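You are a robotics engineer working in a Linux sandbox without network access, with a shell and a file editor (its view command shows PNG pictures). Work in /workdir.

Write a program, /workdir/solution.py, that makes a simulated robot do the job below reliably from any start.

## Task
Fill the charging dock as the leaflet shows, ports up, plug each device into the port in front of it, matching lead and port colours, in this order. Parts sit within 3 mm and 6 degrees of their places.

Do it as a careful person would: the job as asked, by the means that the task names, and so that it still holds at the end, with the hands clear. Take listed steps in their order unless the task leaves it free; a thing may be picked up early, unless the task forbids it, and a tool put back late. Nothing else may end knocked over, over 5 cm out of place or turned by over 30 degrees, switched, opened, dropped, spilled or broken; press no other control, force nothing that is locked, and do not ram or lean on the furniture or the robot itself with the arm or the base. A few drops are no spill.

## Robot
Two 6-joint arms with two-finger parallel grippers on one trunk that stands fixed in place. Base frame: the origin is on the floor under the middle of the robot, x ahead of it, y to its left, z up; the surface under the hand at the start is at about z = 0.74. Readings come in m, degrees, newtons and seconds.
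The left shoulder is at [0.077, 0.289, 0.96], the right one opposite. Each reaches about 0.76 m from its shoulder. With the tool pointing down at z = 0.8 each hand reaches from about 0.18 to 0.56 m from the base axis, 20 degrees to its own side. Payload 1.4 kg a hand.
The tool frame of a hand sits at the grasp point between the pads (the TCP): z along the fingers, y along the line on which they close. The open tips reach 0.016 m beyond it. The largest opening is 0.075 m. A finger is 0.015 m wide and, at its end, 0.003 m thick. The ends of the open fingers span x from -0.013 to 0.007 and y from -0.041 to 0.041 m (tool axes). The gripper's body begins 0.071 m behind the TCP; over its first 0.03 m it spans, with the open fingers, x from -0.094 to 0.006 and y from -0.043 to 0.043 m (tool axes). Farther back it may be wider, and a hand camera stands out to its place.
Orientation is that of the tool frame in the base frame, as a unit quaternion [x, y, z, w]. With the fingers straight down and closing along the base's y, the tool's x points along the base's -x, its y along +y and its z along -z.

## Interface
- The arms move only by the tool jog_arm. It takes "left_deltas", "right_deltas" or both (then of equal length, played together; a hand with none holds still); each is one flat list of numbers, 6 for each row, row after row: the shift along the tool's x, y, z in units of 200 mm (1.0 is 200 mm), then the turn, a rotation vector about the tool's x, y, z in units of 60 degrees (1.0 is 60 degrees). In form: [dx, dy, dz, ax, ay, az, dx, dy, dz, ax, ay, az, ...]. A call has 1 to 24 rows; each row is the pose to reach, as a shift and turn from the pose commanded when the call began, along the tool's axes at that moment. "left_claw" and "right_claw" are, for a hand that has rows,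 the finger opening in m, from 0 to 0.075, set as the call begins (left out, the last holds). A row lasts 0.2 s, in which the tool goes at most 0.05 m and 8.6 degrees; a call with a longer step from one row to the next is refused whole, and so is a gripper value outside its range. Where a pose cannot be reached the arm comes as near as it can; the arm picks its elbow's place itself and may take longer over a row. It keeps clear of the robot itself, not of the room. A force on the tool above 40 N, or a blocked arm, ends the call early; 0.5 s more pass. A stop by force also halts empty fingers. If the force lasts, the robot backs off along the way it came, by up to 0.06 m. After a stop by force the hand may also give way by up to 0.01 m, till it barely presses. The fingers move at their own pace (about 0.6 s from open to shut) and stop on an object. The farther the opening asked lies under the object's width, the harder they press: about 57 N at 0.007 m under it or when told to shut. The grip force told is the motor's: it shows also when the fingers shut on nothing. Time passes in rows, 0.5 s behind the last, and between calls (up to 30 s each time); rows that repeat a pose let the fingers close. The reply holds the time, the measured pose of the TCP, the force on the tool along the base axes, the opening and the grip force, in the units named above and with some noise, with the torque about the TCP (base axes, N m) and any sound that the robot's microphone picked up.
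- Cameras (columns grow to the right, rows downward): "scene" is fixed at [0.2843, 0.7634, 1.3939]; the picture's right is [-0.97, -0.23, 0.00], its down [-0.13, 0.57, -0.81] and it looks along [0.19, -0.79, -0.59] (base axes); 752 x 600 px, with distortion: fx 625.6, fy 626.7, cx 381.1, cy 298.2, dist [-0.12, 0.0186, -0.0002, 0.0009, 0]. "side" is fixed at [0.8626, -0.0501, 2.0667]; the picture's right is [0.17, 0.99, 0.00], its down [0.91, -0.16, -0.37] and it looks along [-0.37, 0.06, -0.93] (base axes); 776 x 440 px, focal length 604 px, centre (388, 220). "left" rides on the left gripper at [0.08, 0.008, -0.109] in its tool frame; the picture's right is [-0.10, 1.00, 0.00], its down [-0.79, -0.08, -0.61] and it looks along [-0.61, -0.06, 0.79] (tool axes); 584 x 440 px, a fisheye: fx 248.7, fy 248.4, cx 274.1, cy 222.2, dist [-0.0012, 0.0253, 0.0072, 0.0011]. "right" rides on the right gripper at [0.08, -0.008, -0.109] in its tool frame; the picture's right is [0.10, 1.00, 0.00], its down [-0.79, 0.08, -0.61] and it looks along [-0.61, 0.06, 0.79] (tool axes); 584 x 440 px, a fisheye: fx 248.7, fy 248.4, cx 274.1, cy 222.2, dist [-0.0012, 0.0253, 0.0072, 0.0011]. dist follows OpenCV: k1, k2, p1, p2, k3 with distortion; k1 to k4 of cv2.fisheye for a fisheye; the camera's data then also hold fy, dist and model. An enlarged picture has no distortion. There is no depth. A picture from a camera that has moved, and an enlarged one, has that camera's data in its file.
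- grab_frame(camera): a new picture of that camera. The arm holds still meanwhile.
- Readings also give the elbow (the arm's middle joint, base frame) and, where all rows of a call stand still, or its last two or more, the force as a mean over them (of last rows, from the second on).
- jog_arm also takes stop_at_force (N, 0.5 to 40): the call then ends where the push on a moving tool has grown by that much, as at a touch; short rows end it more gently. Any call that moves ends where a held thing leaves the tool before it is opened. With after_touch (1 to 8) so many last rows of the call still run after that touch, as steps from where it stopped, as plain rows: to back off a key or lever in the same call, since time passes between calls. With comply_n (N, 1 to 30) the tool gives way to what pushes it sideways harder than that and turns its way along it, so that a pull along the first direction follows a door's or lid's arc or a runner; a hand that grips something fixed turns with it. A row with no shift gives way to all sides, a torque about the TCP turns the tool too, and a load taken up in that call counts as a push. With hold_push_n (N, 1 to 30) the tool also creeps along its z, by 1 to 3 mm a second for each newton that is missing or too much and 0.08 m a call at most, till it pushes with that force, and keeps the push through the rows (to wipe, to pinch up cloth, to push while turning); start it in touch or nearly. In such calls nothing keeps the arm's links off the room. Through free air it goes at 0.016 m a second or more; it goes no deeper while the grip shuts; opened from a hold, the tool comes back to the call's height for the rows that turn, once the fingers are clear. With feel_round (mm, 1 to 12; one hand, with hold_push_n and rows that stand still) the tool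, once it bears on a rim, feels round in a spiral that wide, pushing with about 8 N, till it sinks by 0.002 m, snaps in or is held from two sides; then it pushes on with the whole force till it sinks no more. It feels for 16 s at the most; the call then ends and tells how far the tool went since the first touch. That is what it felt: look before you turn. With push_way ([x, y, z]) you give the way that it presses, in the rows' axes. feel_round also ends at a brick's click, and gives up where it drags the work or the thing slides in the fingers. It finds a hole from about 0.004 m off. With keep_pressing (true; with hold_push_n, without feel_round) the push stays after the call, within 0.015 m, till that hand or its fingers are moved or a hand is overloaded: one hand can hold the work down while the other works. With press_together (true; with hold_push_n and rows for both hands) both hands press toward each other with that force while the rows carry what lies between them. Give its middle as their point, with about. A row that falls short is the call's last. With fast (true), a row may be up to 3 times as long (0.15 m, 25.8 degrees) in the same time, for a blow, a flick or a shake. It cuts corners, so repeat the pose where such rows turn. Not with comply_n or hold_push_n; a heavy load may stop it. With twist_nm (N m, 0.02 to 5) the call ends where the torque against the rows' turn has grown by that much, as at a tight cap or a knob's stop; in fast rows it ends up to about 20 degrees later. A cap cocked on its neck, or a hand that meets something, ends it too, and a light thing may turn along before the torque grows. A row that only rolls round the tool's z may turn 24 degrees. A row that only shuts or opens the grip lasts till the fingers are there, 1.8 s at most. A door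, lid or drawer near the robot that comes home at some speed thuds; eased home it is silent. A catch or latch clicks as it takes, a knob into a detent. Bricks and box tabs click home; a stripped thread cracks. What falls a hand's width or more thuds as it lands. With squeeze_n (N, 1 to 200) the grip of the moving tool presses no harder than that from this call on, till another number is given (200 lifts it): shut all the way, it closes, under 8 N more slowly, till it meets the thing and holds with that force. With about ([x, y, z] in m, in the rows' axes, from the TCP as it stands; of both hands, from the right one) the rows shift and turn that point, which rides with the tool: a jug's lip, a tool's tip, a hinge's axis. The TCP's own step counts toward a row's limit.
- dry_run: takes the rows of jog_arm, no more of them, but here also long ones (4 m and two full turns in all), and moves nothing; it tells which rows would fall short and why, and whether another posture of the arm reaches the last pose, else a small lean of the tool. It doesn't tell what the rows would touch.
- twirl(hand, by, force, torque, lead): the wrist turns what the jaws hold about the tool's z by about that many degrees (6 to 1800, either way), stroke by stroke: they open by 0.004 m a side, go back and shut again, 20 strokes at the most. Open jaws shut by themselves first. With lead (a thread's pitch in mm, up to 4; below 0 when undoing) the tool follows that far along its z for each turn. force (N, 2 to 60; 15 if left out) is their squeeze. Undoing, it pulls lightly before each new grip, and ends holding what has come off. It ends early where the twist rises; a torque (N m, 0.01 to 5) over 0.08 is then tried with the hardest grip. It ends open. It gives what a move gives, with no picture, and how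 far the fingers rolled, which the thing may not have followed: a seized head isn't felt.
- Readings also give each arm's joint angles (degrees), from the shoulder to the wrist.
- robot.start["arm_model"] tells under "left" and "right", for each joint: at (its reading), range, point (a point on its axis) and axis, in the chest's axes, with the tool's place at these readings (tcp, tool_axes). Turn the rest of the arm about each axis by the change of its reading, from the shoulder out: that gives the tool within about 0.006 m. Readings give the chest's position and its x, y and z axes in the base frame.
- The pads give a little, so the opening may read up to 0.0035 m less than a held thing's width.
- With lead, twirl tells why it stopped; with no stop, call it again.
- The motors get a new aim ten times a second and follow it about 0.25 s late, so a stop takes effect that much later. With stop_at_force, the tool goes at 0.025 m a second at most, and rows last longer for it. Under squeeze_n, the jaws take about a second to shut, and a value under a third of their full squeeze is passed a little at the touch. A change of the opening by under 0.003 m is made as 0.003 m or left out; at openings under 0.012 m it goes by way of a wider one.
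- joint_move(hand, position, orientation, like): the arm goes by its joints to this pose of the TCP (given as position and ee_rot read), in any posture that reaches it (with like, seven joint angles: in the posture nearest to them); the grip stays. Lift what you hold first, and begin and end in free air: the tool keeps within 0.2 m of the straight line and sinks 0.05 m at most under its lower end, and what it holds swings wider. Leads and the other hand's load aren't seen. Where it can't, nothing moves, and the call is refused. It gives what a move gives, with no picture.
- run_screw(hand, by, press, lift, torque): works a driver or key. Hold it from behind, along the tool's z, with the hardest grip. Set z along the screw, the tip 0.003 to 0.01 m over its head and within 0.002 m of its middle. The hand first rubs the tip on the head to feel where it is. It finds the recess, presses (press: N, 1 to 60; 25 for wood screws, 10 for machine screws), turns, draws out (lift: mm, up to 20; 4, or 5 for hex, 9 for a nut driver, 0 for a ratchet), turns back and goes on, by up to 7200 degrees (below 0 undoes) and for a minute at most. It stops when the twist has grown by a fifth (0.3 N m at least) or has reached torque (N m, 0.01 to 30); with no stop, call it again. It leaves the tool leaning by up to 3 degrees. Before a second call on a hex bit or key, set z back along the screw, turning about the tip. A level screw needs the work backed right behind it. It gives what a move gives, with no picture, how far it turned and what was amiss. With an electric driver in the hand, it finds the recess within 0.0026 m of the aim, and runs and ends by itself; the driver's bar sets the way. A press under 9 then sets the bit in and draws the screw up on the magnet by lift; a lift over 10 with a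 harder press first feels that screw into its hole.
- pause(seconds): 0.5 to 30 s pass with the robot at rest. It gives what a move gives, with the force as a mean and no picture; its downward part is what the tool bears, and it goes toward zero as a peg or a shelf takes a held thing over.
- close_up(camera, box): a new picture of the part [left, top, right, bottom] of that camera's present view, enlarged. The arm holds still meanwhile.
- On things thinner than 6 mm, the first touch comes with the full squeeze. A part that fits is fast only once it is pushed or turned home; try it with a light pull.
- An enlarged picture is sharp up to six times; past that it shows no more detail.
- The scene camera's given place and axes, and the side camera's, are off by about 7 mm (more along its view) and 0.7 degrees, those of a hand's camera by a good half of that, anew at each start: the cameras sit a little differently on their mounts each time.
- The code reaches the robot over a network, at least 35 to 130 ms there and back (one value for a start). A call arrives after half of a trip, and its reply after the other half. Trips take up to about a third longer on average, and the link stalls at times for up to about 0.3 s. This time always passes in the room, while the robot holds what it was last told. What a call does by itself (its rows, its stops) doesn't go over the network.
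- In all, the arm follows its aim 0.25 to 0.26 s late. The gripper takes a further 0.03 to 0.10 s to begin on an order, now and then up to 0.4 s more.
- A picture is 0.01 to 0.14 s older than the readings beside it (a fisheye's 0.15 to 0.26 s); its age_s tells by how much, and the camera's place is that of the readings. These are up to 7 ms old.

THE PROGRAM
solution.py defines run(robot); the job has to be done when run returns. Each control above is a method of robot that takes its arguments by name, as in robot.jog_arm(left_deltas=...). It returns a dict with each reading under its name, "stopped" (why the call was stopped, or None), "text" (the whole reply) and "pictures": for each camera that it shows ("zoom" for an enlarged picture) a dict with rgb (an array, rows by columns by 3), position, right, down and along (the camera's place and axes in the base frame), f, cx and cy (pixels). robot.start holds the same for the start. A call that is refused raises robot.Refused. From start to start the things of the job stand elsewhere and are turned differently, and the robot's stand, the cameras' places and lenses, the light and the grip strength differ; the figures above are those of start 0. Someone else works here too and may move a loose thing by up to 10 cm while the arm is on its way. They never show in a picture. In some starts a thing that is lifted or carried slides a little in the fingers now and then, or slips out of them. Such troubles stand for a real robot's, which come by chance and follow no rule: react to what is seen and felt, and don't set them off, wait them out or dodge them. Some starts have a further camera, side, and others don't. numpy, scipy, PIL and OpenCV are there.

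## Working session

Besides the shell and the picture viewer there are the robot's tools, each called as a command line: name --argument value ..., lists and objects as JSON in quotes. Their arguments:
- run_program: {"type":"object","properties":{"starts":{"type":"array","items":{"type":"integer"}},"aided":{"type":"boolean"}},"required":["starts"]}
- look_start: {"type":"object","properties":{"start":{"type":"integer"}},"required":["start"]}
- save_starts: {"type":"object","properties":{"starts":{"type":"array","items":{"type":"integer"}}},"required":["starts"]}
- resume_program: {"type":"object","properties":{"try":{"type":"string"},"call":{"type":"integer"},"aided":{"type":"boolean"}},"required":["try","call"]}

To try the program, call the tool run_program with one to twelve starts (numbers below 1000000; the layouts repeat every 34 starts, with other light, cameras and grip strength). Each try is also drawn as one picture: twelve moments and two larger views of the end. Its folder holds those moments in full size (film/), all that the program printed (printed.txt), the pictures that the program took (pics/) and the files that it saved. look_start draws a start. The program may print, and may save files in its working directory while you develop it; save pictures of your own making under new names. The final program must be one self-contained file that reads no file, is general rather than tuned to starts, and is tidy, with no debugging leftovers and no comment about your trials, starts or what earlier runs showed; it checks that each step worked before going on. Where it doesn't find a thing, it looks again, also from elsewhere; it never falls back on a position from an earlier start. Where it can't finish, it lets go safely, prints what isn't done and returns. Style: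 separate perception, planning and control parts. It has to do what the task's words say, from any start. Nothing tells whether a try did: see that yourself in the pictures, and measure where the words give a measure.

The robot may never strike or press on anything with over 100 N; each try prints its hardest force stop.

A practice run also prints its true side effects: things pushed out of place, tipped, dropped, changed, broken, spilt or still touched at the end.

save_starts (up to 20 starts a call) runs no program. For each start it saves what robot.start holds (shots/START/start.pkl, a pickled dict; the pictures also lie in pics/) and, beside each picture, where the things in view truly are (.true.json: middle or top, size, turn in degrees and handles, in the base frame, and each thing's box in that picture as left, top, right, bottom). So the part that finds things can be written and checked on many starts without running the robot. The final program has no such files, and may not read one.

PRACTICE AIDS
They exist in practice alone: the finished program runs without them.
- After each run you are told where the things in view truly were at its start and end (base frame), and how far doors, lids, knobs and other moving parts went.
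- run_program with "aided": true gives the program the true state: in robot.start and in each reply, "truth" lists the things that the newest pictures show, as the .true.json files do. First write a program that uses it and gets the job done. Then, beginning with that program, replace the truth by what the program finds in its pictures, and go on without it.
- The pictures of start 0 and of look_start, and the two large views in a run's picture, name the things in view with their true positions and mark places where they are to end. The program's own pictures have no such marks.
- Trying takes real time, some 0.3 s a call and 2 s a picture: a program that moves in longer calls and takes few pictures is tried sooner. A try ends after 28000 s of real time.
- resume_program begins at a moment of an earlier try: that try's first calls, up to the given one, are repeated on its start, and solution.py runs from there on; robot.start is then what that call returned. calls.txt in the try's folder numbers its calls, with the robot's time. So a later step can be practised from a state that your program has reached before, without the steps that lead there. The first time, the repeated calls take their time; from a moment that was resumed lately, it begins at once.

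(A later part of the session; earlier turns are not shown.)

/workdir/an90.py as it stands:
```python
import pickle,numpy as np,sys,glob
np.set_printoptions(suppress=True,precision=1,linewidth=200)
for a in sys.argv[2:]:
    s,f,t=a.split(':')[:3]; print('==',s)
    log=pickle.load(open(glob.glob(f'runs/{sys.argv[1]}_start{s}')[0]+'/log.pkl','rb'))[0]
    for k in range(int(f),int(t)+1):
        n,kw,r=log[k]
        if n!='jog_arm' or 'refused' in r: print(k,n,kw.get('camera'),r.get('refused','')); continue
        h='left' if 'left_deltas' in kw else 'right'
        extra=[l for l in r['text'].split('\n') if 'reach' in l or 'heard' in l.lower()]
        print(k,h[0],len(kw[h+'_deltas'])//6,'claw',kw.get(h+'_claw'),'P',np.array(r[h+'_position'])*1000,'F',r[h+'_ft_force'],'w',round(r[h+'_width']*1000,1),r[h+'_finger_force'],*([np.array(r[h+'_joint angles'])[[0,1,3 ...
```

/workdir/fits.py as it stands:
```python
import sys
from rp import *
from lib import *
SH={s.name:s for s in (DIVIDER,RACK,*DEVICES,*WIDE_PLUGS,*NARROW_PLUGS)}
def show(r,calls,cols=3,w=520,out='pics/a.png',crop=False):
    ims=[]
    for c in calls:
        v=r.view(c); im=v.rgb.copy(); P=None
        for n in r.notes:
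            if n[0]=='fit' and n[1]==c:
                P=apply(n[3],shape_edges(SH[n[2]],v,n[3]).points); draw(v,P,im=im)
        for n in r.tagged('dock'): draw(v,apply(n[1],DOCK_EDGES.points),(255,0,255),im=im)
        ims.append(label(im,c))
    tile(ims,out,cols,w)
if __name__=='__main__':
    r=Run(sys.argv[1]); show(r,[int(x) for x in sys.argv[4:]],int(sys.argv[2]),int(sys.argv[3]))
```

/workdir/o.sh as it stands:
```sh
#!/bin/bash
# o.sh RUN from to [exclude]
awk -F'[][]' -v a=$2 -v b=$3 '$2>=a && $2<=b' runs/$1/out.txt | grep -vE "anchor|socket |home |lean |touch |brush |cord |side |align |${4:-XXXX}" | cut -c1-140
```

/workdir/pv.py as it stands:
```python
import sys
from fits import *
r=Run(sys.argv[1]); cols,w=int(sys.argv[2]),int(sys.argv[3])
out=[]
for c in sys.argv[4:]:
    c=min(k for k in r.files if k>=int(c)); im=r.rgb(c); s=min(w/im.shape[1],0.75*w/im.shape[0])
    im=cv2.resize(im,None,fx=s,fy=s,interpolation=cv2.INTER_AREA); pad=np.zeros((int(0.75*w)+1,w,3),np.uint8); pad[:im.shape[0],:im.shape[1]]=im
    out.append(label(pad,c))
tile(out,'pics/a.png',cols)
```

```bash
cd /workdir && cat src/80_hands.py
```

```text
# ======================================================================
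# Control: picking up and putting in
# ======================================================================

TAPS = np.vstack([np.zeros(3), turn(Z, np.array([180, 60, 300, 0, 120, 240])) @ X])
SWAY = np.c_[np.interp(range(19), (-1, 2, 9, 18), (0, 1, 1, 0))] * (turn(Z, 45.0 * np.arange(19)) @ X)
SOCKET_STROKES = [(-22 * MM * way, 9 * MM * way) for way in (X, -X, Y, unit(X - Y))]
PORT_STROKES = [(-30 * MM * way, 45 * MM * way) for way in (-Y, Y, -0.5 * X, 0.5 * X, -Y)]
PRESSES = (5, 0), (10, 0), (10, 3.5), (15, 0), (20, 0), (13, 5), (24, 0), (28, 0), (18, 6), (32, 0), (36, 0)


@dataclass
class Hold:
    """A part in a hand, with the `opening` that the fingers read when the grip was last checked.

    The grip is `sure` once it has been seen from two sides, and `clarity` is how well the part's place showed at the last look.
    A plug may be `caught_in` a socket that it was pressed onto.
    """
    arm: Arm
    part: Part
    grip: Grip
    opening: float
    sure: bool = False
    clarity: float = 0.0
    caught_in: Place = None
    setbacks: int = 0
    watched_from: tuple = ()

    @property
    def frame(self):
        """Where the part is."""
        return self.arm.tool @ inverse(self.grip.tool)

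    @property
    def has_turned(self):
        return abs(self.arm.opening - self.opening) > (1.2 if self.part.shape.is_plug else 3.7) * MM

    def seen_at(self, frame):
        self.grip = Grip(inverse(frame) @ self.arm.tool, self.grip.width)
        self.arm.load = replace(self.arm.load, points=apply(inverse(self.grip.tool), self.part.shape.skin()))

    def bearing(self, frame, forces):
        """The aims at which the part stays at a pose and pushes with each of some forces."""
        return self.arm.chain.bearing(frame @ self.grip.tool, frame[:3, 3], forces)


class Hands:
    """Moves one part at a time, and checks each step by sight and by the arm's readings."""

    def __init__(self, scene, eyes):
        self.scene, self.eyes, self.hold = scene, eyes, None

    def seize(self, arm, part, grip, play):
        """Closes the fingers on a part. Tells False if a close look shows that it needs another grip."""
        self.eyes.call(arm)
        above = lambda height: shifted(part.grip_frame @ grip.tool, height * way_out(part.frame, part.grip_frame @ grip.tool))
        arm.reopen(grip.opening(play), self.scene.obstacles())
        arm.travel(above(STAND_OFF), self.scene.obstacles())
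        planned = part.grip_frame
        seen = self.eyes.measure(arm, part)
        if not seen:
            self.eyes.insist(part)
        distance, angle = apart(planned, part.grip_frame)
        if distance > 8 * MM or angle > 8 or arm.planner.slack(above(np.c_[[0, 26]] * MM)).min() < 0.5:
            return False
        if not seen:
            self.eyes.call(arm)
            arm.travel(above(STAND_OFF), self.scene.obstacles())
            self.eyes.measure(arm, part)
        arm.slide(above(26 * MM))
        arm.settle(above(0 if part.standing else 4 * MM), 0.6)
        free = arm.force[2]
        for height in () if part.standing else (-3, 0, 2):
            arm.slide(above(height * MM), 2.5 * MM)
            if arm.force[2] < free + 13:
                break
        grip = grip.closed_at(inverse(part.grip_frame) @ arm.tool)
        arm.set_fingers(0.0)
        print("  gripped", arm.opening * 1000, grip.width * 1000, arm.force)
        if part.is_loose_plug:
            grip = grip.rolls(part.shape, arm.opening)[0]
        if abs(arm.opening - grip.width) > 3.7 * MM:
            self.release(arm, grip.opening(play), part.frame)
            raise Setback(f"the fingers missed the {part.shape.name}")
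        self.hold = Hold(arm, part, grip, arm.opening)
        arm.load = Load(apply(inverse(grip.tool), part.shape.skin()))
        return True

    def lift(self):
        arm, part = self.hold.arm, self.hold.part
        if part.shape.is_plug:
            lead = self.scene.lead_of(part)
            lead.stir()
            lead.haunt = lead.port.frame[:3, 3] * (1, 1, 0) + (-0.1, -0.1, TABLE_Z)
            arm.load.tether, arm.load.leash = lead.tether(part), LEASH
        rise = part.depth + 25 * MM
        part.forget()
        arm.slide(shifted(arm.aim, rise * Z), 5 * MM)
        self.examine_hold()

    def check_hold(self):
        """It is a setback if the held part has left the fingers or turned in them."""
        arm, shape = self.hold.arm, self.hold.part.shape
        if arm.opening < 0.6 * MM:
            arm.load, self.hold = NO_LOAD, None
            arm.set_fingers(PINCH_OPENING)
            raise Setback(f"the {shape.name} slipped out")
        if self.hold.has_turned:
            raise Setback(f"the {shape.name} turned in the fingers")

    def examine_hold(self):
        hold = self.hold
        hold.opening = hold.arm.opening
        self.check_hold()
        if hold.part.shape.is_plug:
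            self.eyes.examine(hold)

    def take_stock(self):
        """After a surprise: finds out whether a part is still in the fingers, and how."""
        if self.hold is not None:
            self.hold.setbacks += 1
            self.hold.arm.set_fingers(0.0)
            with contextlib.suppress(Setback):
                self.examine_hold()

    def release(self, arm, opening, frame):
        """Opens the fingers and backs them off a part."""
        arm.set_fingers(opening)
        arm.load, self.hold = NO_LOAD, None
        arm.slide(shifted(arm.aim, STAND_OFF * way_out(frame, arm.aim)), 7 * MM)

    def hover(self, frame):
        """Brings the held part to a little above a pose, from higher up, so that the joints' friction acts one way."""
        arm, tools = self.hold.arm, shifted(frame @ self.hold.grip.tool, np.c_[[15, 15, 13, 11, 9]] * MM * Z)
        arm.play(np.concatenate([line(arm.aim, tools[0], 6 * MM), tools[1:]]))

    def align(self, place, mouth):
        """Looks at the held part above a pose, and again after a big correction. Tells whether its place was seen."""
        seen = False
        for _ in range(3):
            self.hover(mouth)
            self.check_hold()
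            expected = self.hold.frame
            seen = self.eyes.gauge(self.hold, place) or seen
            print("  align", gap(mouth, self.hold.frame) * U)
            if np.all(np.abs(gap(expected, self.hold.frame)) < spreads(4, 3)):
                break
        return seen

    def brush(self, mouth, stroke):
        """Sweeps the held plug's tip low across its port, along as much of a stroke as there is room for, to push any cord off it."""
        hold, arm = self.hold, self.hold.arm
        low, shares = shifted(mouth @ hold.grip.tool, 1.8 * MM * Z), np.linspace(1, 0, 6)

        def farthest(offset):
            tools = shifted(low, np.c_[shares] * offset)
            free = arm.planner.clearance(shifted(tools, 6 * MM * Z), self.scene.solids(), arm.opening, arm.load) > 2 * MM
            free &= (arm.planner.clearance(tools, arm.partner.solids(), arm.opening) > 12 * MM) & (arm.planner.slack(tools) > 2)
            return tools[np.argmax(free | (shares == 0))]

        start, end = map(farthest, stroke)
        for corner in shifted(start, 13 * MM * Z), shifted(start, 3 * MM * Z), start:
            arm.make_up(inverse(hold.grip.tool), 0.7)
            arm.slide(corner, 5 * MM)
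            print("  brush", gap(mouth, hold.frame) * U, arm.force)
        arm.slide(end, 5 * MM)
        print("  brush", gap(mouth, hold.frame) * U, arm.force)

    def home_in(self, mouth, place=None, stroke=None):
        """Brings the held part to just above a pose in small steps that make up for the arm's lag, with a last look at a place."""
        hold = self.hold
        if stroke is None:
            self.hover(mouth)
        else:
            self.brush(mouth, stroke)
        for distance in (5.8, 4.3, 2.8, 1.8, 0.8, 0.3, 0):
            if distance == 1.8 and place is not None:
                self.eyes.gauge(hold, place)
            if distance < 0.8 and np.abs(gap(mouth, hold.frame)[:2]).max() < 0.55 * MM:
                break
            offset = (1.2 + min(distance, 2.3)) * Z + max(distance - 2.3, 0) * (Z if stroke is None else unit(stroke[1]))
            hold.arm.make_up(inverse(hold.grip.tool), 0.7)
            hold.arm.slide(shifted(mouth @ hold.grip.tool, offset * MM), 6 * MM)
            print("  home", gap(mouth, hold.frame) * U, hold.arm.force)

    def tap_in(self, place, mouth, scatter):
        """Dips the held part into the mouth of its place, each time a little elsewhere, till it goes in."""
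        hold = self.hold
        for aside in TAPS * scatter:
            self.home_in(shifted(mouth, aside), None if aside.any() else place)
            hold.arm.play(shifted(mouth @ hold.grip.tool, aside + np.c_[[1, 0, -1, -2, -3.5, -5, -6]] * MM * Z))
            print("  tap", aside[:2] * 1000, gap(mouth, hold.frame) * U, hold.arm.force)
            if (hold.frame - mouth)[2, 3] < -3.7 * MM:
                return True
        return False

    def set_down(self, frame):
        """Lowers the held part till it bears, then takes the push off. Tells whether it got all the way down."""
        hold, arm = self.hold, self.hold.arm
        home = frame @ hold.grip.tool
        give = (hold.bearing(frame, -Z) @ inverse(hold.grip.tool) - frame)[:3, 3]
        pushing = shifted(home, -np.c_[[2, 4, 5]] * MM * (0.25 * Z + 0.75 * give / give[2]))
        arm.play(np.concatenate([line(arm.aim, home, 2.5 * MM), pushing]))
        print("  down", gap(frame, hold.frame) * U, arm.force)
        height = (hold.frame - frame)[2, 3]
        arm.slide(shifted(home, max(height - MM, -3 * MM) * Z))
        return height < 3.5 * MM

    def push(self, frame, since, newtons, sway=0):
        """Brings the held plug's downward push from one force to another, and then adds a side force that goes round.

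        Tells what is left of the push: nothing if the arm was stopped.
        """
        forces = -np.c_[np.linspace(since, newtons, max(4, int(abs(newtons - since) / 6) + 2))] * Z
        try:
            self.hold.arm.play(self.hold.bearing(frame, np.vstack([forces, forces[-1] + sway * SWAY]) if sway else forces))
        except Stop as setback:
            print("  STOP", setback)
            return 0
        return newtons

    def press_home(self, mouth, frame):
        """Presses the held plug onto its port, harder and harder, and sways it now and then. Tells whether it is heard to snap in."""
        hold, arm = self.hold, self.hold.arm
        entered, pushed = shifted(mouth, -2.5 * MM * Z), 0
        arm.heard.discard("snap")
        arm.slide(entered @ hold.grip.tool, 1.2 * MM)
        print("  dip", gap(frame, hold.frame) * U, arm.force)
        for newtons, sway in PRESSES:
            pushed = self.push(entered, pushed, newtons, sway)
            print("  press", newtons, sway, gap(frame, hold.frame) * U, arm.force, arm.heard)
            missed = (hold.frame - frame)[2, 3] < -(6 + 0.5 * newtons) * MM
            if "snap" in arm.heard or missed or not pushed or np.linalg.norm(arm.force) > 32:
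                break
        if "snap" in arm.heard:
            entered, pushed = frame, self.push(frame, pushed, min(newtons + 3, 20))
        self.push(entered, self.push(entered, pushed, pushed / 2), 0)
        print("  down", gap(frame, hold.frame) * U, arm.force, "snap" in arm.heard)
        return "snap" in arm.heard

    def reseat(self, place):
        """Presses the held plug into a port that it stands in already, and leaves it there."""
        frame = min(place.frame @ HALF_TURNS, key=lambda frame: apart(frame, self.hold.frame)[1])
        self.leave(place, frame, self.press_home(frame @ pose(4 * MM * Z), frame))

    def unplug(self):
        """Pulls the held plug, harder and harder, till it is heard to pop out."""
        hold, frame, pushed = self.hold, self.hold.frame, 0
        for newtons in (10, 17, 24, 31):
            pushed = self.push(frame, pushed, -newtons)
            print("  pull", newtons, gap(frame, hold.frame) * U, hold.arm.force, hold.arm.heard)
            if "pop" in hold.arm.heard:
                hold.arm.heard.discard("pop")
                return self.lift()
        self.push(frame, pushed, 0)
        self.reseat(hold.part.place)
        raise Setback(f"the {hold.part.shape.name} does not come out")

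    def hand_over(self, frame, grip):
        """Holds the plug out at a pose, where the other hand takes it in a grip."""
        hold, giver, taker, obstacles = self.hold, self.hold.arm, self.hold.arm.partner, self.scene.obstacles()
        self.eyes.call(giver)
        taker.reopen(grip.opening(TAKING_PLAY), obstacles)
        giver.travel(frame @ hold.grip.tool, obstacles, pace=0.7)
        self.check_hold()
        frame, tool = hold.frame, taker.planner.toward(frame @ grip.tool, hold.frame @ grip.tool)
        taker.travel(tool @ pose(-STAND_OFF * Z), obstacles)
        for distance in (14 * MM, 0):
            frame = self.eyes.spot(hold, frame)
            tool = taker.planner.toward(tool, frame @ grip.tool)
            taker.settle(tool @ pose(-distance * Z), 0.5)
        grip = grip.closed_at(inverse(frame) @ taker.tool)
        taker.set_fingers(0.0)
        print("  taken", taker.opening * 1000, grip.width * 1000, taker.force)
        if abs(taker.opening - grip.width) > 2.5 * MM:
            self.back_off(taker, grip.opening(TAKING_PLAY))
            raise Setback(f"the {taker.name} hand missed the {hold.part.shape.name}")
        self.hold = Hold(taker, hold.part, grip, taker.opening)
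        taker.load, giver.load = giver.load, NO_LOAD
        self.hold.seen_at(self.hold.frame)
        self.back_off(giver, hold.grip.opening(RELEASE_PLAY))
        self.examine_hold()

    def back_off(self, arm, opening):
        arm.set_fingers(opening)
        arm.slide(arm.aim @ pose(-STAND_OFF * Z), 7 * MM)

    def carry(self, mouth):
        """Takes the held part to above a pose."""
        hold, arm = self.hold, self.hold.arm
        self.eyes.call(arm)
        obstacles = self.scene.obstacles(hold.part)
        above = shifted(mouth @ hold.grip.tool, np.c_[[20, 35, 50, 65]] * MM * Z)
        room = arm.planner.rooms(above, obstacles, arm.opening, arm.load)[:, 0]
        room = np.where(arm.planner.slack(above) > 2, np.minimum(room, Planner.MARGIN), -1)
        arm.travel(above[room.argmax()], obstacles, pace=0.7)
        self.check_hold()

    def plug_in(self, place, mouth, frame):
        """Lines the held plug up and presses it, time after time, till it snaps in. Tells whether it did.

        Later tries brush across the port first, each another way. The first two press only if the port is in plain sight.
        After a press in vain a device may hang on the plug, till its socket is seen again.
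        """
        hold, arm = self.hold, self.hold.arm
        self.eyes.post_watcher(hold, place)
        if not any(self.align(place, shifted(mouth, rise * MM * Z)) for rise in (0, 18)) and not hold.sure:
            return False
        for attempt, stroke in enumerate([None, *(SOCKET_STROKES if place.is_socket else PORT_STROKES)]):
            self.home_in(mouth, place, None if hold.caught_in else stroke)
            print("  TRY", attempt, hold.sure, round(hold.clarity, 2), hold.caught_in is not None)
            if attempt >= 2 or hold.caught_in or (hold.clarity > 0.75 and (hold.sure or not place.is_socket)):
                if self.press_home(mouth, frame):
                    return True
                hold.sure, hold.caught_in = False, place if place.is_socket and not hold.has_turned else None
            clear = shifted(mouth @ hold.grip.tool, 12 * MM * Z)
            arm.slide(clear, 5 * MM)
            for _ in range(2):
                arm.catch_up(clear, 6 * MM, 1.8)
            self.eyes.post_watcher(hold, place)
            self.align(place, mouth)
        return False

    def slot_in(self, place, mouth, frame):
        """Lines the held part up and lowers it, time after time, till it gets all the way down. Tells whether it did."""
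        for scatter in np.linspace(0.9, 2.1, 7) * MM:
            self.align(place, mouth)
            if (not place.depth or self.tap_in(place, mouth, scatter)) and self.set_down(frame):
                return True
        return False

    def put(self, place, frame):
        hold, shape, mouth = self.hold, self.hold.part.shape, frame @ pose(place.depth * Z)
        self.carry(mouth)
        if not (self.plug_in if shape.is_plug else self.slot_in)(place, mouth, frame):
            hold.arm.slide(shifted(mouth @ hold.grip.tool, (12 if hold.caught_in else 20) * MM * Z), 5 * MM)
            raise Setback(f"the {shape.name} does not go in")
        self.leave(place, frame, shape.is_plug)

    def leave(self, place, frame, snapped):
        """Lets go of the held part in its place and, unless it has snapped in, looks whether it stays there."""
        hold, part = self.hold, self.hold.part
        part.frame, part.place, part.snapped = frame, place, snapped
        self.release(hold.arm, hold.grip.opening(RELEASE_PLAY), frame)
        if not snapped and not self.eyes.measure(hold.arm, part, 2.0):
            self.eyes.insist(part)
        part.snapped = snapped or (part.shape.is_plug and self.eyes.is_home(part))
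        if part.sits_in(self.scene.pockets):
            part.frame = frame

    def lay_aside(self, frame):
        """Sets the held part on the table by feel. Where it comes to rest has to be seen anew."""
        hold = self.hold
        self.carry(frame)
        hold.arm.slide(shifted(frame @ hold.grip.tool, -4 * MM * Z), 4 * MM)
        self.release(hold.arm, hold.grip.opening(RELEASE_PLAY), frame)

    def let_down(self):
        """Lowers the held part straight down till it touches something, and lets go of it there."""
        hold = self.hold
        with contextlib.suppress(Setback):
            hold.arm.slide(shifted(hold.arm.aim, (TABLE_Z - hold.arm.tool[2, 3]) * Z), 5 * MM, stop_at_force=10)
        self.release(hold.arm, hold.grip.opening(RELEASE_PLAY), hold.frame)

    def nudge(self, arm, plug, grip, way):
        """Tips a device past upright, with the open fingers around its plug, so that its foot slides under it; then eases it back."""
        start, end, middle = shifted(plug.frame @ grip.tool, np.c_[[-5, 18, 1]] * MM * way)
        self.eyes.call(arm)
        arm.reopen(grip.opening(CAGE_PLAY), self.scene.obstacles())
        arm.travel(start @ pose(-STAND_OFF * Z), self.scene.obstacles())
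        arm.slide(start, 7 * MM)
        arm.slide(end, 2.5 * MM)
        arm.slide(middle, 0.8 * MM)
        arm.slide(middle @ pose(-STAND_OFF * Z), 4 * MM)

    def touch_down(self, arm, tool, opening):
        """Sets the fingertips on the table by feel. Tells how far above the pose the arm then aims."""
        self.eyes.call(arm)
        arm.reopen(opening, self.scene.obstacles())
        arm.travel(shifted(tool, STAND_OFF * Z), self.scene.obstacles())
        arm.slide(shifted(tool, 18 * MM * Z), 6 * MM)
        for height in (13, 9):
            arm.make_up()
            arm.slide(shifted(tool, height * MM * Z), 3 * MM)
        free = arm.force[2]
        for height in range(1, -16, -3):
            arm.slide(shifted(tool, height * MM * Z), 3 * MM)
            print("  touch", height, (arm.tool - tool)[:3, 3] * 1000, arm.force, free)
            if arm.force[2] > free + 6:
                break
        return height * MM

    def rake(self, arm, lead, stroke):
        """Draws a cord closer with the shut fingers."""
        height = self.touch_down(arm, stroke[0], 0.0)
        lead.stir()
        arm.play(shifted(stroke, (height + MM) * Z))
        arm.slide(shifted(stroke[-1], STAND_OFF * Z))

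    def pinch(self, arm, tool):
        """Takes a cord lightly and lifts it a little. So light a grip may be reported as lost: the squeeze tells whether it holds."""
        self.touch_down(arm, tool, PINCH_OPENING)
        for goal, claw in (arm.aim, PINCH_WIDTH), (shifted(tool, 6 * MM * Z), None), (shifted(tool, 20 * MM * Z), None):
            with contextlib.suppress(Stop):
                arm.slide(goal, 5 * MM, rest=3, claw=claw)
            print("  pinched", arm.opening * 1000, arm.squeeze)
        return arm.squeeze > 3

    def tug(self, arm, lead, pinch, lifted, load, laying):
        """Lifts a lead by its cord and lays it down elsewhere."""
        held = self.pinch(arm, pinch)
        lead.stir()
        try:
            if not held:
                raise Setback(f"the fingers missed the {lead.colour} lead")
            lead.tugs += 1
            arm.load, lead.haunt = load, lead.waiting_spot - 0.02 * lead.outward
            arm.slide(lifted)
            arm.travel(laying[0], self.scene.obstacles(), pace=0.5)
            arm.play(np.concatenate([laying[[0] * 6], laying]))
            print("  laid", arm.opening * 1000, arm.squeeze)
        finally:
            arm.load = NO_LOAD
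            arm.set_fingers(PINCH_OPENING)
            arm.slide(shifted(arm.aim, STAND_OFF * Z))
```

```bash
cd /workdir && cat src/70_arm.py src/38_leads.py; ./o.sh 049_start101 800 1000 | head -90
```

```text
# ======================================================================
# Control: one arm
# ======================================================================

ROW_UNITS = np.r_[[0.2] * 3, [np.radians(60)] * 3]


class Arm:
    """Moves one arm to true poses and takes pictures with its camera.

    `offset` is what the calibration was last seen to miss; it fades as the hand goes elsewhere.
    """

    MOST_TRIM, NEGLIGIBLE = spreads(5, 1.5), spreads(0, 0.3)

    def __init__(self, robot, name, chain):
        self.robot, self.name, self.chain = robot, name, chain
        self.lens = View(robot.start["pictures"][name])
        self.calibration = Calibration(chain, inverse(chain.tool) @ self.lens.told)
        self.planner = Planner(chain, self.calibration)
        self.table = self.lens.table
        self.partner, self.heard = None, set()
        self.take(robot.start)
        self.command = self.reading
        self.load = NO_LOAD
        self.offset, self.trim = np.zeros(6), np.zeros(6)

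    def take(self, reply):
        rotation = Rotation.from_quat(reply[f"{self.name}_ee_rot"]).as_matrix()
        self.reading = pose(reply[f"{self.name}_position"], rotation)
        self.opening = float(np.clip(reply[f"{self.name}_width"], 0, WIDE_OPEN))
        self.force, self.squeeze = np.array(reply[f"{self.name}_ft_force"]), reply[f"{self.name}_finger_force"]
        self.angles = np.array(reply[f"{self.name}_joint angles"])[JOINTS]
        self.heard |= {sound for sound in ("snap", "pop") if sound in str(reply.get("heard"))}

    @property
    def tool(self):
        """Where the tool truly is."""
        return nudged(self.calibration.true_tool(self.reading), self.offset)

    @property
    def aim(self):
        """Where the tool would be if nothing held it back."""
        return nudged(self.calibration.true_tool(self.command), self.offset)

    def solids(self):
        return self.planner.solids(self.tool, self.opening)

    def play(self, tools, rest=1, claw=None, **options):
        """Runs through true poses, one a row, and never stretches the arm fully."""
        tools = np.concatenate([tools] + [tools[-1:]] * rest) @ inverse(nudged(np.eye(4), self.offset))
        if claw is not None:
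            options[f"{self.name}_claw"] = float(np.clip(claw, 0, WIDE_OPEN))
        return self.jog(self.chain.drawn_in(self.calibration.reading_for(tools), 1.5 * MM), **options)

    def jog(self, readings, **options):
        """Runs through poses as the motors read them. Tells whether it got to the end; a hard knock is a setback."""
        for rows in np.array_split(readings, -(-len(readings) // 24)):
            deltas = (gap(self.command, rows) / ROW_UNITS).ravel().tolist()
            try:
                reply = self.robot.jog_arm(**{f"{self.name}_deltas": deltas}, **options)
            except self.robot.Refused as refusal:
                raise Stop(f"the {self.name} arm refused a move: {refusal}") from None
            self.take(reply)
            self.command = rows[-1]
            if reply["stopped"] or "out of reach" in reply["text"]:
                self.command = self.reading
                if reply["stopped"] and "as much as was asked" in reply["stopped"]:
                    return False
                raise Stop(f"the {self.name} arm was stopped: {reply['stopped'] or 'out of reach'}")
        return True

    def slide(self, tool, step=12 * MM, **options):
        """Goes straight to a pose."""
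        return self.play(line(self.aim, tool, step), **options)

    def bend_elbow(self):
        """Bends the elbow the right way again if it has gone past straight."""
        if self.angles[2] < self.chain.zero[2] + 2:
            bends = np.linspace(0, self.chain.zero[2] + 16 - self.angles[2], 16)
            tools = self.chain.forward(self.angles + np.c_[bends] * (0, -0.55, 1, 0, 0, 0))
            self.jog(tools @ inverse(tools[0]) @ self.reading)

    def travel(self, tool, solids, pace=1.0):
        """Goes to a pose by a free way."""
        self.bend_elbow()
        corners = self.planner.route(self.aim, tool, solids + self.partner.solids(), self.opening, self.load)
        legs = [self.planner.sweep(a, b, pace * 42 * MM, pace * 7.5) for a, b in zip(corners, corners[1:])]
        rows = np.concatenate([np.concatenate([leg, leg[-1:]]) for leg in legs])
        distances, angles = apart(self.aim, rows)
        offsets = np.minimum.accumulate(np.exp(-(distances / 0.12) ** 2 - (angles / 45) ** 2))[:, None] * self.offset
        self.offset, self.trim = offsets[-1], np.zeros(6)
        self.play(nudged(rows, self.offset - offsets))
        self.catch_up(tool)

    def catch_up(self, tool, most_lag=4 * MM, most_degrees=0.8):
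        """Goes on to the pose last aimed at if the arm rests far off it, as it does after a stop."""
        distance, angle = apart(self.command, self.reading)
        if distance > most_lag or angle > most_degrees:
            self.command = self.reading
            self.slide(tool)

    def settle(self, tool, swing_degrees=1.0):
        """Goes to a pose close by, rocks the joints' friction off there and makes up for any sag."""
        rocking = ((-1) ** np.arange(9) * np.linspace(1, 0, 9))[:, None] * spreads(0, swing_degrees)
        for _ in range(2):
            self.play(np.concatenate([line(self.aim, tool, 6 * MM), nudged(tool, rocking)]), rest=0)
            lag = gap(self.command, self.reading)
            if np.all(np.abs(lag) < spreads(1.5, 0.5)):
                return
            trim = np.clip(self.trim + 0.8 * lag, -self.MOST_TRIM, self.MOST_TRIM)
            self.command, self.trim = nudged(self.command, trim - self.trim), trim

    def make_up(self, point=np.eye(4), share=1.0):
        """Adds to the coming moves a share of what a frame on the hand lags behind its aim, but for the last bit of its turn."""
        lag = gap(self.command @ point, self.reading @ point)
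        lag -= np.clip(lag, -self.NEGLIGIBLE, self.NEGLIGIBLE)
        self.command = nudged(self.command @ point, lag * share) @ inverse(point)

    def set_fingers(self, opening, **options):
        self.play(self.aim[None], rest=3, claw=opening, **options)

    def reopen(self, opening, solids):
        """Changes the opening of empty fingers, first rising till they have the room."""
        if abs(opening - self.opening) > 3 * MM:
            tools = shifted(self.aim, lattice((0, -0.03), [0], (0, 0.025, 0.05, 0.09)))
            room = np.min([self.planner.clearance(tools, solids, width) for width in np.linspace(self.opening, opening, 7)], 0)
            best = np.where(self.planner.slack(tools) > 2, np.minimum(room, 7 * MM), -1).argmax()
            if best:
                self.travel(tools[best], solids)
            self.set_fingers(opening)

    def rise(self, solids):
        """Goes up, and a little back if it must, till the hand is well clear."""
        tools = shifted(self.aim, lattice((0, -0.03), [0], np.arange(0, 0.17, 0.02)))
        room = np.minimum(self.planner.clearance(tools, solids, self.opening, self.load), Planner.MARGIN)
        best = np.where(self.planner.slack(tools) > 2, room, -1).argmax()
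        if best:
            self.slide(tools[best], 20 * MM)

    def placed(self, view):
        view.frame = self.tool @ self.calibration.mount
        view.blockers = [solid.placed(self.tool) for solid in gripper_solids(self.opening)] + self.partner.solids()
        return view

    def posed(self, picture):
        view = View(picture, self.table)
        self.reading = view.told @ inverse(self.calibration.nominal_mount)
        return self.placed(view)

    def ready(self):
        """The camera as it is now, for telling what it would see."""
        return self.placed(self.lens)

    def trust(self, view):
        """Takes the hand's pose from a view of its camera that has been set right."""
        self.offset = gap(self.calibration.true_tool(self.reading), view.frame @ inverse(self.calibration.mount))
        self.placed(view)

    def glance(self):
        """A wide picture."""
        return self.posed(self.robot.grab_frame(camera=self.name)["pictures"][self.name])

    def look(self, points, margin=6):
        """A close picture of some points, as far as the camera covers them."""
        box = self.ready().box_around(points, margin)
        return self.posed(self.robot.close_up(camera=self.name, box=box)["pictures"]["zoom"])


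# ======================================================================
# Perception: leads
# ======================================================================

def plug_pivot(shape, frame):
    """A level frame in the middle of a lying plug, with x along its length."""
    return flat_pose(*apply(frame, shape.body.centre), heading(frame[:3, 2]))


def plug_poses(shape, views, evidence, spot, others):
    """Likely poses of a plug near a spot, each with a merit that grows with its colour's and its edges' agreement."""
    low, high = np.maximum(spot - 0.045, (-1, -1, TABLE_Z + 3 * MM)), spot + (0.045, 0.045, 0.025)
    for score, frame, rests in search(shape, evidence, low, high, ROLLING, tumbling=True):
        prior = spreads([2, 2, 1.5], [6, 2 if rests else 5, 5])
        fits = [fit_part([view], shape, frame, plug_pivot(shape, frame), prior, others, FINE_REACHES[1:4]) for view in views]
        yield score + 0.1 * rests + sum(fit.support * fit.count for fit in fits) / max(sum(fit.count for fit in fits), 40), frame


def squared(shape, frame):
    """The pose that closing fingers give a lying plug: rolled flat or on edge, and down on the table if that is near."""
    stance = LYING[int(abs(frame[2, 0]) < 0.84 * abs(frame[2, 1]))]
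    pitch = np.degrees(np.arcsin(frame[2, 2]))
    stance = turn(-Y, pitch * (abs(pitch) > 8)) @ stance
    middle = apply(frame, shape.body.centre)
    level = middle[2] - np.abs(stance[2]) @ shape.body.size / 2
    propped = TABLE_Z + 9 * MM * max(stance[2, 2], 0)
    return resting(shape, stance, middle, heading(frame[:3, 2]), propped if level < propped + 8 * MM else level)


def cord_filters(yaw):
    """Weights, on a grid of millimetres, that average along a cord and over the strip on either side of it."""
    cells = lattice(range(-13, 14), range(-13, 14), [0]) @ turn(Z, yaw)
    along, across = (cells[:, k].reshape(27, 27) for k in (0, 1))
    bands = [np.clip(half + 0.5 - np.abs(across - middle), 0, 1) * (np.abs(along) < 7.5) for middle, half in ((0, 1), (-7, 2.5), (7, 2.5))]
    return [(band / band.sum()).astype(np.float32) for band in bands]


def cord_points(views, colour, low, high, solids):
    """Points where all views that see them show a cord on the table with room beside it, and its direction there."""
    grid, yaws = level_grid((low[0], high[0]), (low[1], high[1]), TABLE_Z + CORD_RADIUS, MM), np.arange(0, 180, 15.0)
    sharp, weakest, voters = 0.0, 1.0, 0
    for view in views:
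        ratios = view.sample(view.project(grid)) / view.table
        own, table = likeness(ratios, colour), likeness(ratios, "table")
        anything = np.max([likeness(ratios, name) for name in (*COLOURS, "black")], 0)
        own, anything = ((layer / (layer + table + 0.12)).astype(np.float32) for layer in (own, anything))
        ridges = []
        for middle, *sides in map(cord_filters, yaws):
            ridges.append(cv2.filter2D(own, -1, middle) - np.maximum(*(cv2.filter2D(anything, -1, side) for side in sides)))
        seen = ndimage.minimum_filter(np.kron(view.sees(grid[::4, ::4], solids), np.ones((4, 4), bool))[:len(grid), :grid.shape[1]], 13)
        sharp = sharp + np.maximum(ridges, 0) * seen
        weakest = np.minimum(weakest, np.where(seen, ndimage.maximum_filter(np.array(ridges), (3, 5, 5), mode="wrap"), 1))
        voters = voters + seen
    merit = sharp / np.maximum(voters, 1) * (weakest > 0.17) * (voters >= min(2, len(views)))
    best = merit.max(0)
    peaks = (best == ndimage.maximum_filter(best, 5)) & (best > 0.17)
    return grid[peaks], yaws[merit.argmax(0)[peaks]]


def cord_across_ring(view, mouth, others):
    """The share of the inner edge of a port's ring that a cord covers."""
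    inside = lattice(range(-8, 9), range(-11, 12), [0])
    inside = inside[np.any(np.abs(inside) > (7, 10, 0), 1)] * MM
    pairs = np.array([apply(mouth, inside), apply(mouth, inside * (1.55, 1.4, 1))])
    pairs = pairs[:, view.sees(pairs, others).all(0)]
    if pairs.shape[1] < 20:
        return 0.0
    steps = np.diff(np.log1p(view.sample(view.project(pairs))), axis=0)[0]
    usual = np.median(steps, 0)
    return np.mean(steps @ usual < 0.5 * usual @ usual)


def cord_above_port(view, mouth, colour, others):
    """The share of the room just above a port of the dock that a cord takes, as far as it shows against the dock's top."""
    pixels = view.project(apply(mouth, lattice((-6, 0, 6), range(-11, 12), range(12)) * MM))
    backdrop, ratios = view.on_level(pixels, mouth[2, 3]), view.sample(pixels) / view.table
    inside_ring = np.min(RING_SIZE[:2] / 2 - np.abs(apply(inverse(mouth), backdrop)[:, :2]), 1)
    plain = (np.abs(inside_ring - 2 * MM) > 4.5 * MM) & view.sees(backdrop, others)
    return np.sum(plain & (likeness(ratios, colour) > np.maximum(likeness(ratios, "dock"), 0.05))) / max(plain.sum(), 50)
[805]   measure wide blue plug 0.83 131 1.0 [-1.31  2.61 -0.37  1.65  2.47  1.21]
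[810]   gripped 16.0 16.8 [-4.6  5.5  2.4]
[812]   examine 16.0 [0.83] [-0.32  0.01  0.24 -0.16  0.36  0.  ]
[812] PUT 0.6 True [433.09 -50.3  767.3 ]
[814]   WATCH 68 42 [ 0.05 -0.87  0.49] -0.59
[817]   gauge wide blue plug 1 0.78 87 0.25 [-0.41  0.03  0.05 -0.07  0.32  0.03]
[823]   gauge wide blue plug 1 0.81 90 0.25 [-0.56  0.06  0.02 -0.09  0.34 -0.07]
[826]   TRY 0 True 1.0 False
[827]   dip [-0.01  0.17  7.63 -0.11 -0.1  -0.1 ] [-0.7  1.1  3.2]
[828]   press 5 0 [-0.64  0.56  3.52  0.04 -0.11 -0.15] [-0.4 -1.5  5.6] set()
[829]   press 10 0 [-1.85  1.7  -1.66  0.4   0.56 -0.36] [-0.9  1.8  9.6] set()
[830]   press 10 3.5 [-2.64  0.98 -3.21  0.19  1.06 -0.47] [-0.3  1.   7.6] {'snap'}
[833]   down [ 1.22  0.9  -0.14 -0.22 -0.61  0.37] [ 0.6 -1.9 -2.4] True
[843]   spot blue [307.59 -97.05 744.  ]
[847]   plug narrow blue plug 1.55 [ 299.42 -108.03  747.46] [0.56 0.83 0.  ] 0.5
[847] PICK narrow blue plug 17.3 right [ 55.6 -37.   -0. ] 0.016
[850]   measure narrow blue plug 0.65 104 0.89 [  0.34  -0.04  -1.62   0.44  -3.13 -10.51]
[854] SETBACK the right arm was stopped: stopped in row 1 (right hand): the force on the tool passed its limit at 57 N (the readings are fro
[860]   spot blue [438.84 -85.8  819.  ]
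[864]   spot blue [ 408.84 -172.05  807.75]
[868]   spot blue [ 405.09 -145.8   774.  ]
[872]   spot blue [412.59 -63.3  785.25]
[876]   spot blue [438.84 -52.05 811.5 ]
[888]   spot blue [439.59 -32.46 819.  ]
[892]   spot blue [ 458.34 -103.71  800.25]
[896]   spot blue [353.34 -51.21 804.  ]
[900]   spot blue [379.59 -24.96 819.  ]
[910]   spot blue [ 510.84 -104.82  841.5 ]
[915]   spot blue [ 480.84 -108.57  811.5 ]
[920]   spot blue [432.09 -33.57 826.5 ]
[924]   spot blue [ 499.59 -131.07  882.75]
[928]   plug narrow blue plug 1.08 [439.84 -49.24 790.1 ] [-0.1   0.06  0.99] 0.09
[928] PICK narrow blue plug 8.2 right [-30.61 -31.4    0.  ] 0.016
[931]   measure narrow blue plug 0.41 33 0.31 [ 2.8  -0.39 -0.26  0.29 -1.37 -3.33]
[933]   measure narrow blue plug 0.54 41 0.87 [-5.9  -3.51  0.2   5.08  1.42 -7.67]
[935]   measure narrow blue plug 0.44 41 0.39 [-3.5   6.43  0.41  5.8  -4.25 -7.99]
[937]   measure narrow blue plug 0.32 23 0.47 [ 0.69 -0.2  -0.12  0.73 -0.18  2.1 ]
[940]   measure narrow blue plug 0.63 49 0.56 [ 1.24  2.81 -0.47  0.24 -0.29  1.08]
[943]   measure narrow blue plug 0.36 28 0.2 [-5.69 -1.3   0.73 -9.41  6.45  0.5 ]
[946]   gripped 1.9 12.9 [-1.4  0.1  2.1]
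[948] SETBACK the fingers missed the narrow blue plug
[950]   seated slim battery pack 0.86 0.92 [ 0.06 -0.05 -0.57 -0.08  0.38  0.41]
[956]   spot blue [ 435.09 -138.3   785.25]
[961]   spot blue [ 401.34 -134.55  777.75]
[966]   spot blue [390.09 -78.3  792.75]
[971]   spot blue [ 438.84 -145.8   819.  ]
[982]   spot blue [ 447.09 -133.71  796.5 ]
[986]   spot blue [ 398.34 -133.71  777.75]
[991]   spot blue [394.59 -69.96 800.25]
```

```bash
cd /workdir && python3 an90.py 049 101:846:858:j | cut -c1-260; awk -F'[][]' '$2>=847 && $2<=855' runs/049_start101/out.txt | cut -c1-420; python3 pv.py 049_start101 3 520 845 847 850 853 856 858
```

```text
== 101
846 r 21 claw None P [ 289.6 -118.2  899.2] F [1.2, 0.0, 1.1] w 13.1 0.1 [ 35.2  -1.9 125.1  40.9  72.2 -56.5] 
847 close_up right 
848 r 4 claw 0.0235 P [ 289.6 -117.7  899.2] F [-1.5, -0.9, -0.5] w 23.0 0.0 [ 35.2  -1.8 125.1  40.9  71.9 -56.7] 
849 r 8 claw None P [301.4 -85.8 793. ] F [-0.2, -0.8, 2.0] w 23.0 0.0 [ 38.8  11.5 146.5 -12.8  80.8 -15. ] 
850 close_up right 
851 r 2 claw None P [299.4 -87.2 783.8] F [-0.4, 0.8, 2.0] w 23.0 0.0 [ 39.5  13.2 147.8 -16.2  82.5 -12.5] 
852 r 13 claw None P [298.7 -86.6 761. ] F [-0.5, 0.6, -0.1] w 23.0 0.0 [ 39.9  19.3 148.7 -23.1  83.1 -12.1] 
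853 r 4 claw None P [298.8 -86.6 754.7] F [-1.5, 0.0, 6.6] w 23.0 0.0 [ 39.8  21.  148.7 -24.9  83.1 -12.1] 
854 r 4 claw 0.0 P [299.5 -84.6 755.7] F [-2.4, -1.6, 5.1] w 6.7 56.3 [ 39.8  21.  148.8 -25.4  82.8 -11.9] stopped in row 1 (right hand): the force on the tool passed its limit 
855 r 10 claw None P [295.1 -66.2 867.4] F [-0.9, -1.1, -0.2] w 6.7 56.2 [ 50.6  14.3 114.5  40.6  89.9 -49.5] 
856 close_up right 
857 r 24 claw None P [319.8 -75.1 913.4] F [-2.4, -2.0, -0.9] w 6.7 56.0 [ 46.1  22.8  92.   74.2 115.  103.6] 
858 close_up right 
[847]   plug narrow blue plug 1.55 [ 299.42 -108.03  747.46] [0.56 0.83 0.  ] 0.5
[847] PICK narrow blue plug 17.3 right [ 55.6 -37.   -0. ] 0.016
[850]   measure narrow blue plug 0.65 104 0.89 [  0.34  -0.04  -1.62   0.44  -3.13 -10.51]
[854] SETBACK the right arm was stopped: stopped in row 1 (right hand): the force on the tool passed its limit at 57 N (the readings are from after the stop); the commanded pose is now the measured one
```

View /workdir/pics/a.png

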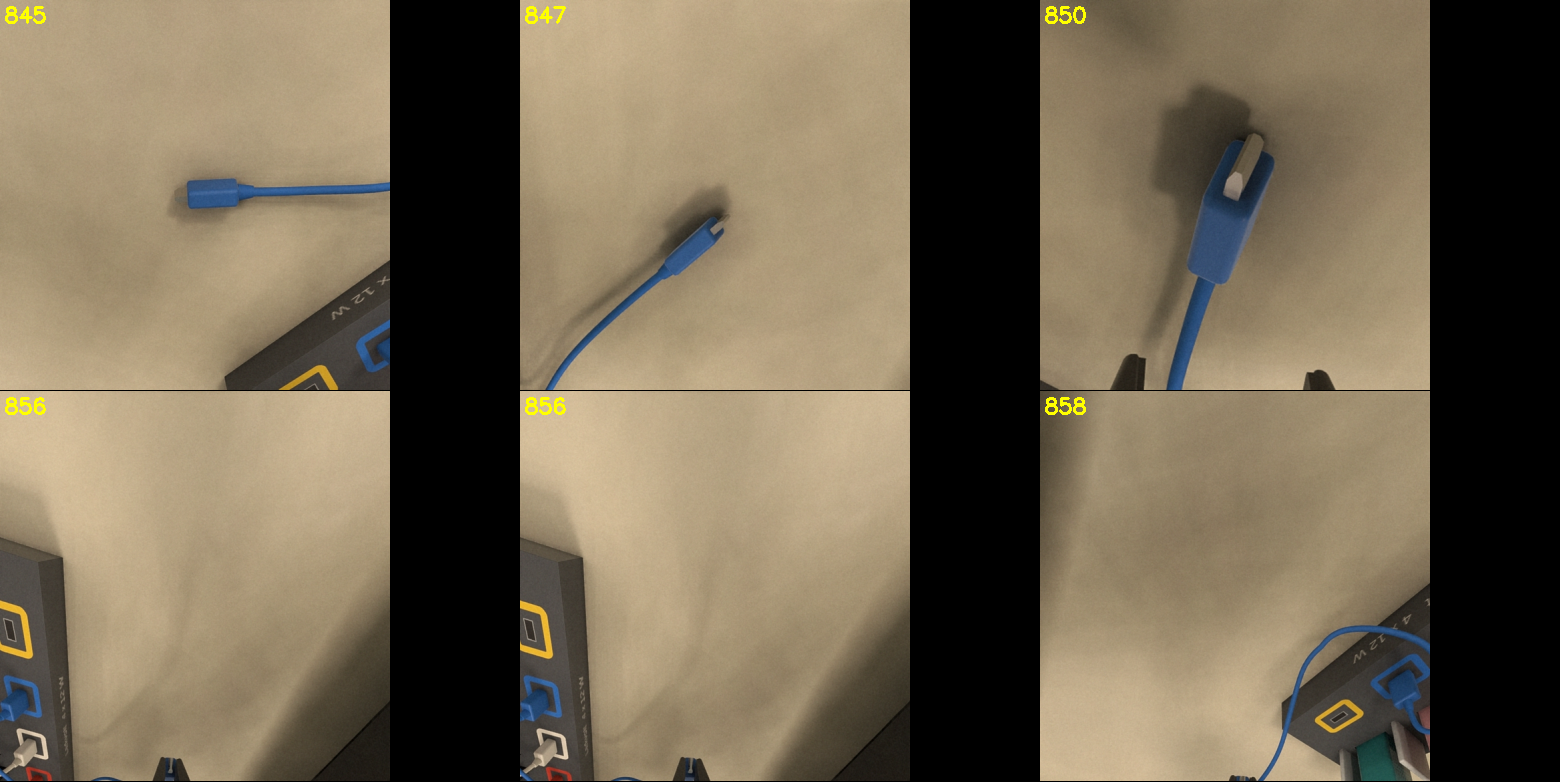

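```bash
cd /workdir && ./o.sh 049_start101 1250 1700 "spot|gauge|press|dip|WATCH" | head -100
```

```text
[1251]   examine 13.4 [0.53 0.81] [  0.18  -0.33   0.44  -0.31   0.02 -57.93]
[1251] PUT 0.5 True [503.09 -49.84 839.5 ]
[1264]   TRY 0 True 0.99 False
[1275]   down [ 0.76 -0.55 -0.43  0.11  0.05 -0.88] [-2.3 -1.5 -4.3] True
[1294]   plug narrow yellow plug 1.68 [ 650.32 -170.58  743.75] [ 0.54 -0.84  0.  ] -1.0
[1294]   plug wide yellow plug 1.57 [ 615.5  -188.36  750.  ] [ 0.54 -0.84 -0.12] 0.99
[1300] TUG 34 [ 718.82 -335.49  754.7 ] [ 15. -49.   0.] 0.185223888997134
[1309]   pinched 2.9 4.8
[1310]   pinched 2.9 5.0
[1311]   pinched 2.9 4.6
[1316]   laid 1.9 0.0
[1370]   plug narrow yellow plug 1.09 [ 232.73 -284.86  743.75] [0.84 0.54 0.  ] -1.0
[1397]   plug wide yellow plug 1.01 [ 265.53 -283.05  748.4 ] [ 0.06 -1.    0.  ] -0.0
[1397] PICK wide yellow plug 10.9 right [-86.59  37.    -0.  ] 0.016
[1401]   measure wide yellow plug 0.32 50 0.0 [ 0.44 -0.08 -0.36 -0.36 -1.28 -0.4 ]
[1404]   measure wide yellow plug 0.19 29 0.0 [ 0.   -0.04  0.56 -0.15  0.08 -2.35]
[1407]   measure wide yellow plug 0.38 56 0.52 [ -5.72   0.44   0.41   1.48   8.34 -17.18]
[1410]   measure wide yellow plug 0.45 74 0.45 [ 1.04 -0.65  0.31 -1.91 -1.53  1.22]
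[1414]   measure wide yellow plug 0.0 0 0.0 [-0.  0.  0.  0. -0.  0.]
[1416]   measure wide yellow plug 0.0 0 0.0 [-0.  0.  0.  0. -0.  0.]
[1418]   measure wide yellow plug 0.0 0 0.0 [-0.  0.  0.  0. -0.  0.]
[1418] SETBACK the wide yellow plug is not where it was
[1420]   seated wide red plug 0.95 1.0 [-0.11  0.48  0.84  1.61  1.14 -0.01]
[1422]   seated narrow red plug 0.65 1.0 [-0.4   0.24  0.56  1.38  1.89  0.1 ]
[1424]   seated wide white plug 0.95 0.56 [-0.18  0.42  0.27  0.65  1.57 -0.53]
[1426]   seated narrow white plug 0.79 0.8 [ 0.37  0.69  0.58  0.54 -1.44 -0.34]
[1429]   seated wide blue plug 0.52 0.06 [-0.84 -1.53  0.58 -1.4  -0.74  0.25]
[1431]   seated wide blue plug 0.31 0.19 [-0.03  1.31  0.82 -0.16  0.02 -0.16]
[1433]   seated wide blue plug 0.35 0.23 [ 0.45  0.    1.04 -0.04  0.13 -0.1 ]
[1436]   seated wide blue plug 0.63 0.02 [ 0.94 -0.27  1.93  5.19  0.22  0.37]
[1438]   seated wide blue plug 0.48 0.25 [-1.11 -0.26 -0.96  0.22  1.19 -0.04]
[1440]   seated wide blue plug 0.5 0.25 [0.14 0.19 0.97 0.03 0.01 0.  ]
[1440] GONE wide blue plug
[1442]   seated narrow blue plug 0.78 1.0 [0.08 0.01 0.04 0.44 1.38 0.64]
[1485]   plug narrow yellow plug 1.13 [192.43 -50.39 793.1 ] [-0.72 -0.26  0.64] 0.75
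[1515]   plug wide yellow plug 0.99 [ 410.62 -114.66  789.71] [ 0.65 -0.36  0.67] -0.33
[1522] NOTUG 0
[1522] PICK wide yellow plug 8.6 right [ 16.74 -32.18  61.69] 0.016
[1525]   measure wide yellow plug 0.43 67 0.08 [-2.89  1.29 -0.62 -4.12 -8.72 12.75]
[1527]   measure wide yellow plug 0.28 39 0.52 [ 0.11  1.57  0.15  3.55 -0.06  5.21]
[1529]   measure wide yellow plug 0.38 65 0.2 [-0.88 -1.26 -1.37  0.1   1.97  2.89]
[1531]   measure wide yellow plug 0.44 62 0.3 [-5.54  5.13  1.52  6.91  5.82 18.05]
[1535]   measure wide yellow plug 0.11 17 0.02 [ 1.04 -0.38  0.13 -1.18 -2.47  1.73]
[1537]   measure wide yellow plug 0.2 32 0.25 [-0.56 -0.77 -1.46  0.17 -1.05 -5.72]
[1539]   measure wide yellow plug 0.14 23 0.0 [-1.82  0.13 -0.59  0.9   2.41  3.28]
[1539] SETBACK the wide yellow plug is not where it was
[1541]   seated speaker 0.92 0.75 [ 0.25  0.06 -0.48  0.16  0.17  0.12]
[1574]   plug wide yellow plug 1.24 [ 206.11 -113.43  748.4 ] [0.94 0.33 0.  ] -0.0
[1672] NOTUG 0
[1672] PICK wide yellow plug 11.6 right [19.26 37.   -0.  ] 0.016
[1675]   measure wide yellow plug 0.71 93 1.0 [-11.63  -0.02   0.37  -3.2   19.28 -51.56]
[1681] NOTUG 0
[1681] PICK wide yellow plug 7.9 left [37.4 37.  -0. ] 0.016
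[1686]   measure wide yellow plug 0.0 0 0.0 [ 0. -0.  0.  0. -0.  0.]
[1688]   measure wide yellow plug 0.0 0 0.0 [ 0. -0.  0.  0. -0.  0.]
[1690]   measure wide yellow plug 0.11 16 0.0 [ 1.37  1.64  0.13  0.56 -0.54 -0.36]
[1692]   measure wide yellow plug 0.0 0 0.0 [ 0. -0.  0.  0. -0.  0.]
[1695]   measure wide yellow plug 0.23 37 0.0 [-0.14 -0.11  0.17  1.08 -0.81 -0.17]
[1697]   measure wide yellow plug 0.35 55 0.0 [  1.67  -0.18 -11.     0.34  -0.47  -1.97]
[1699]   measure wide yellow plug 0.23 40 0.0 [ 0.05  0.15 -0.01  0.98 -0.58  0.02]
[1699] SETBACK the wide yellow plug is not where it was
```

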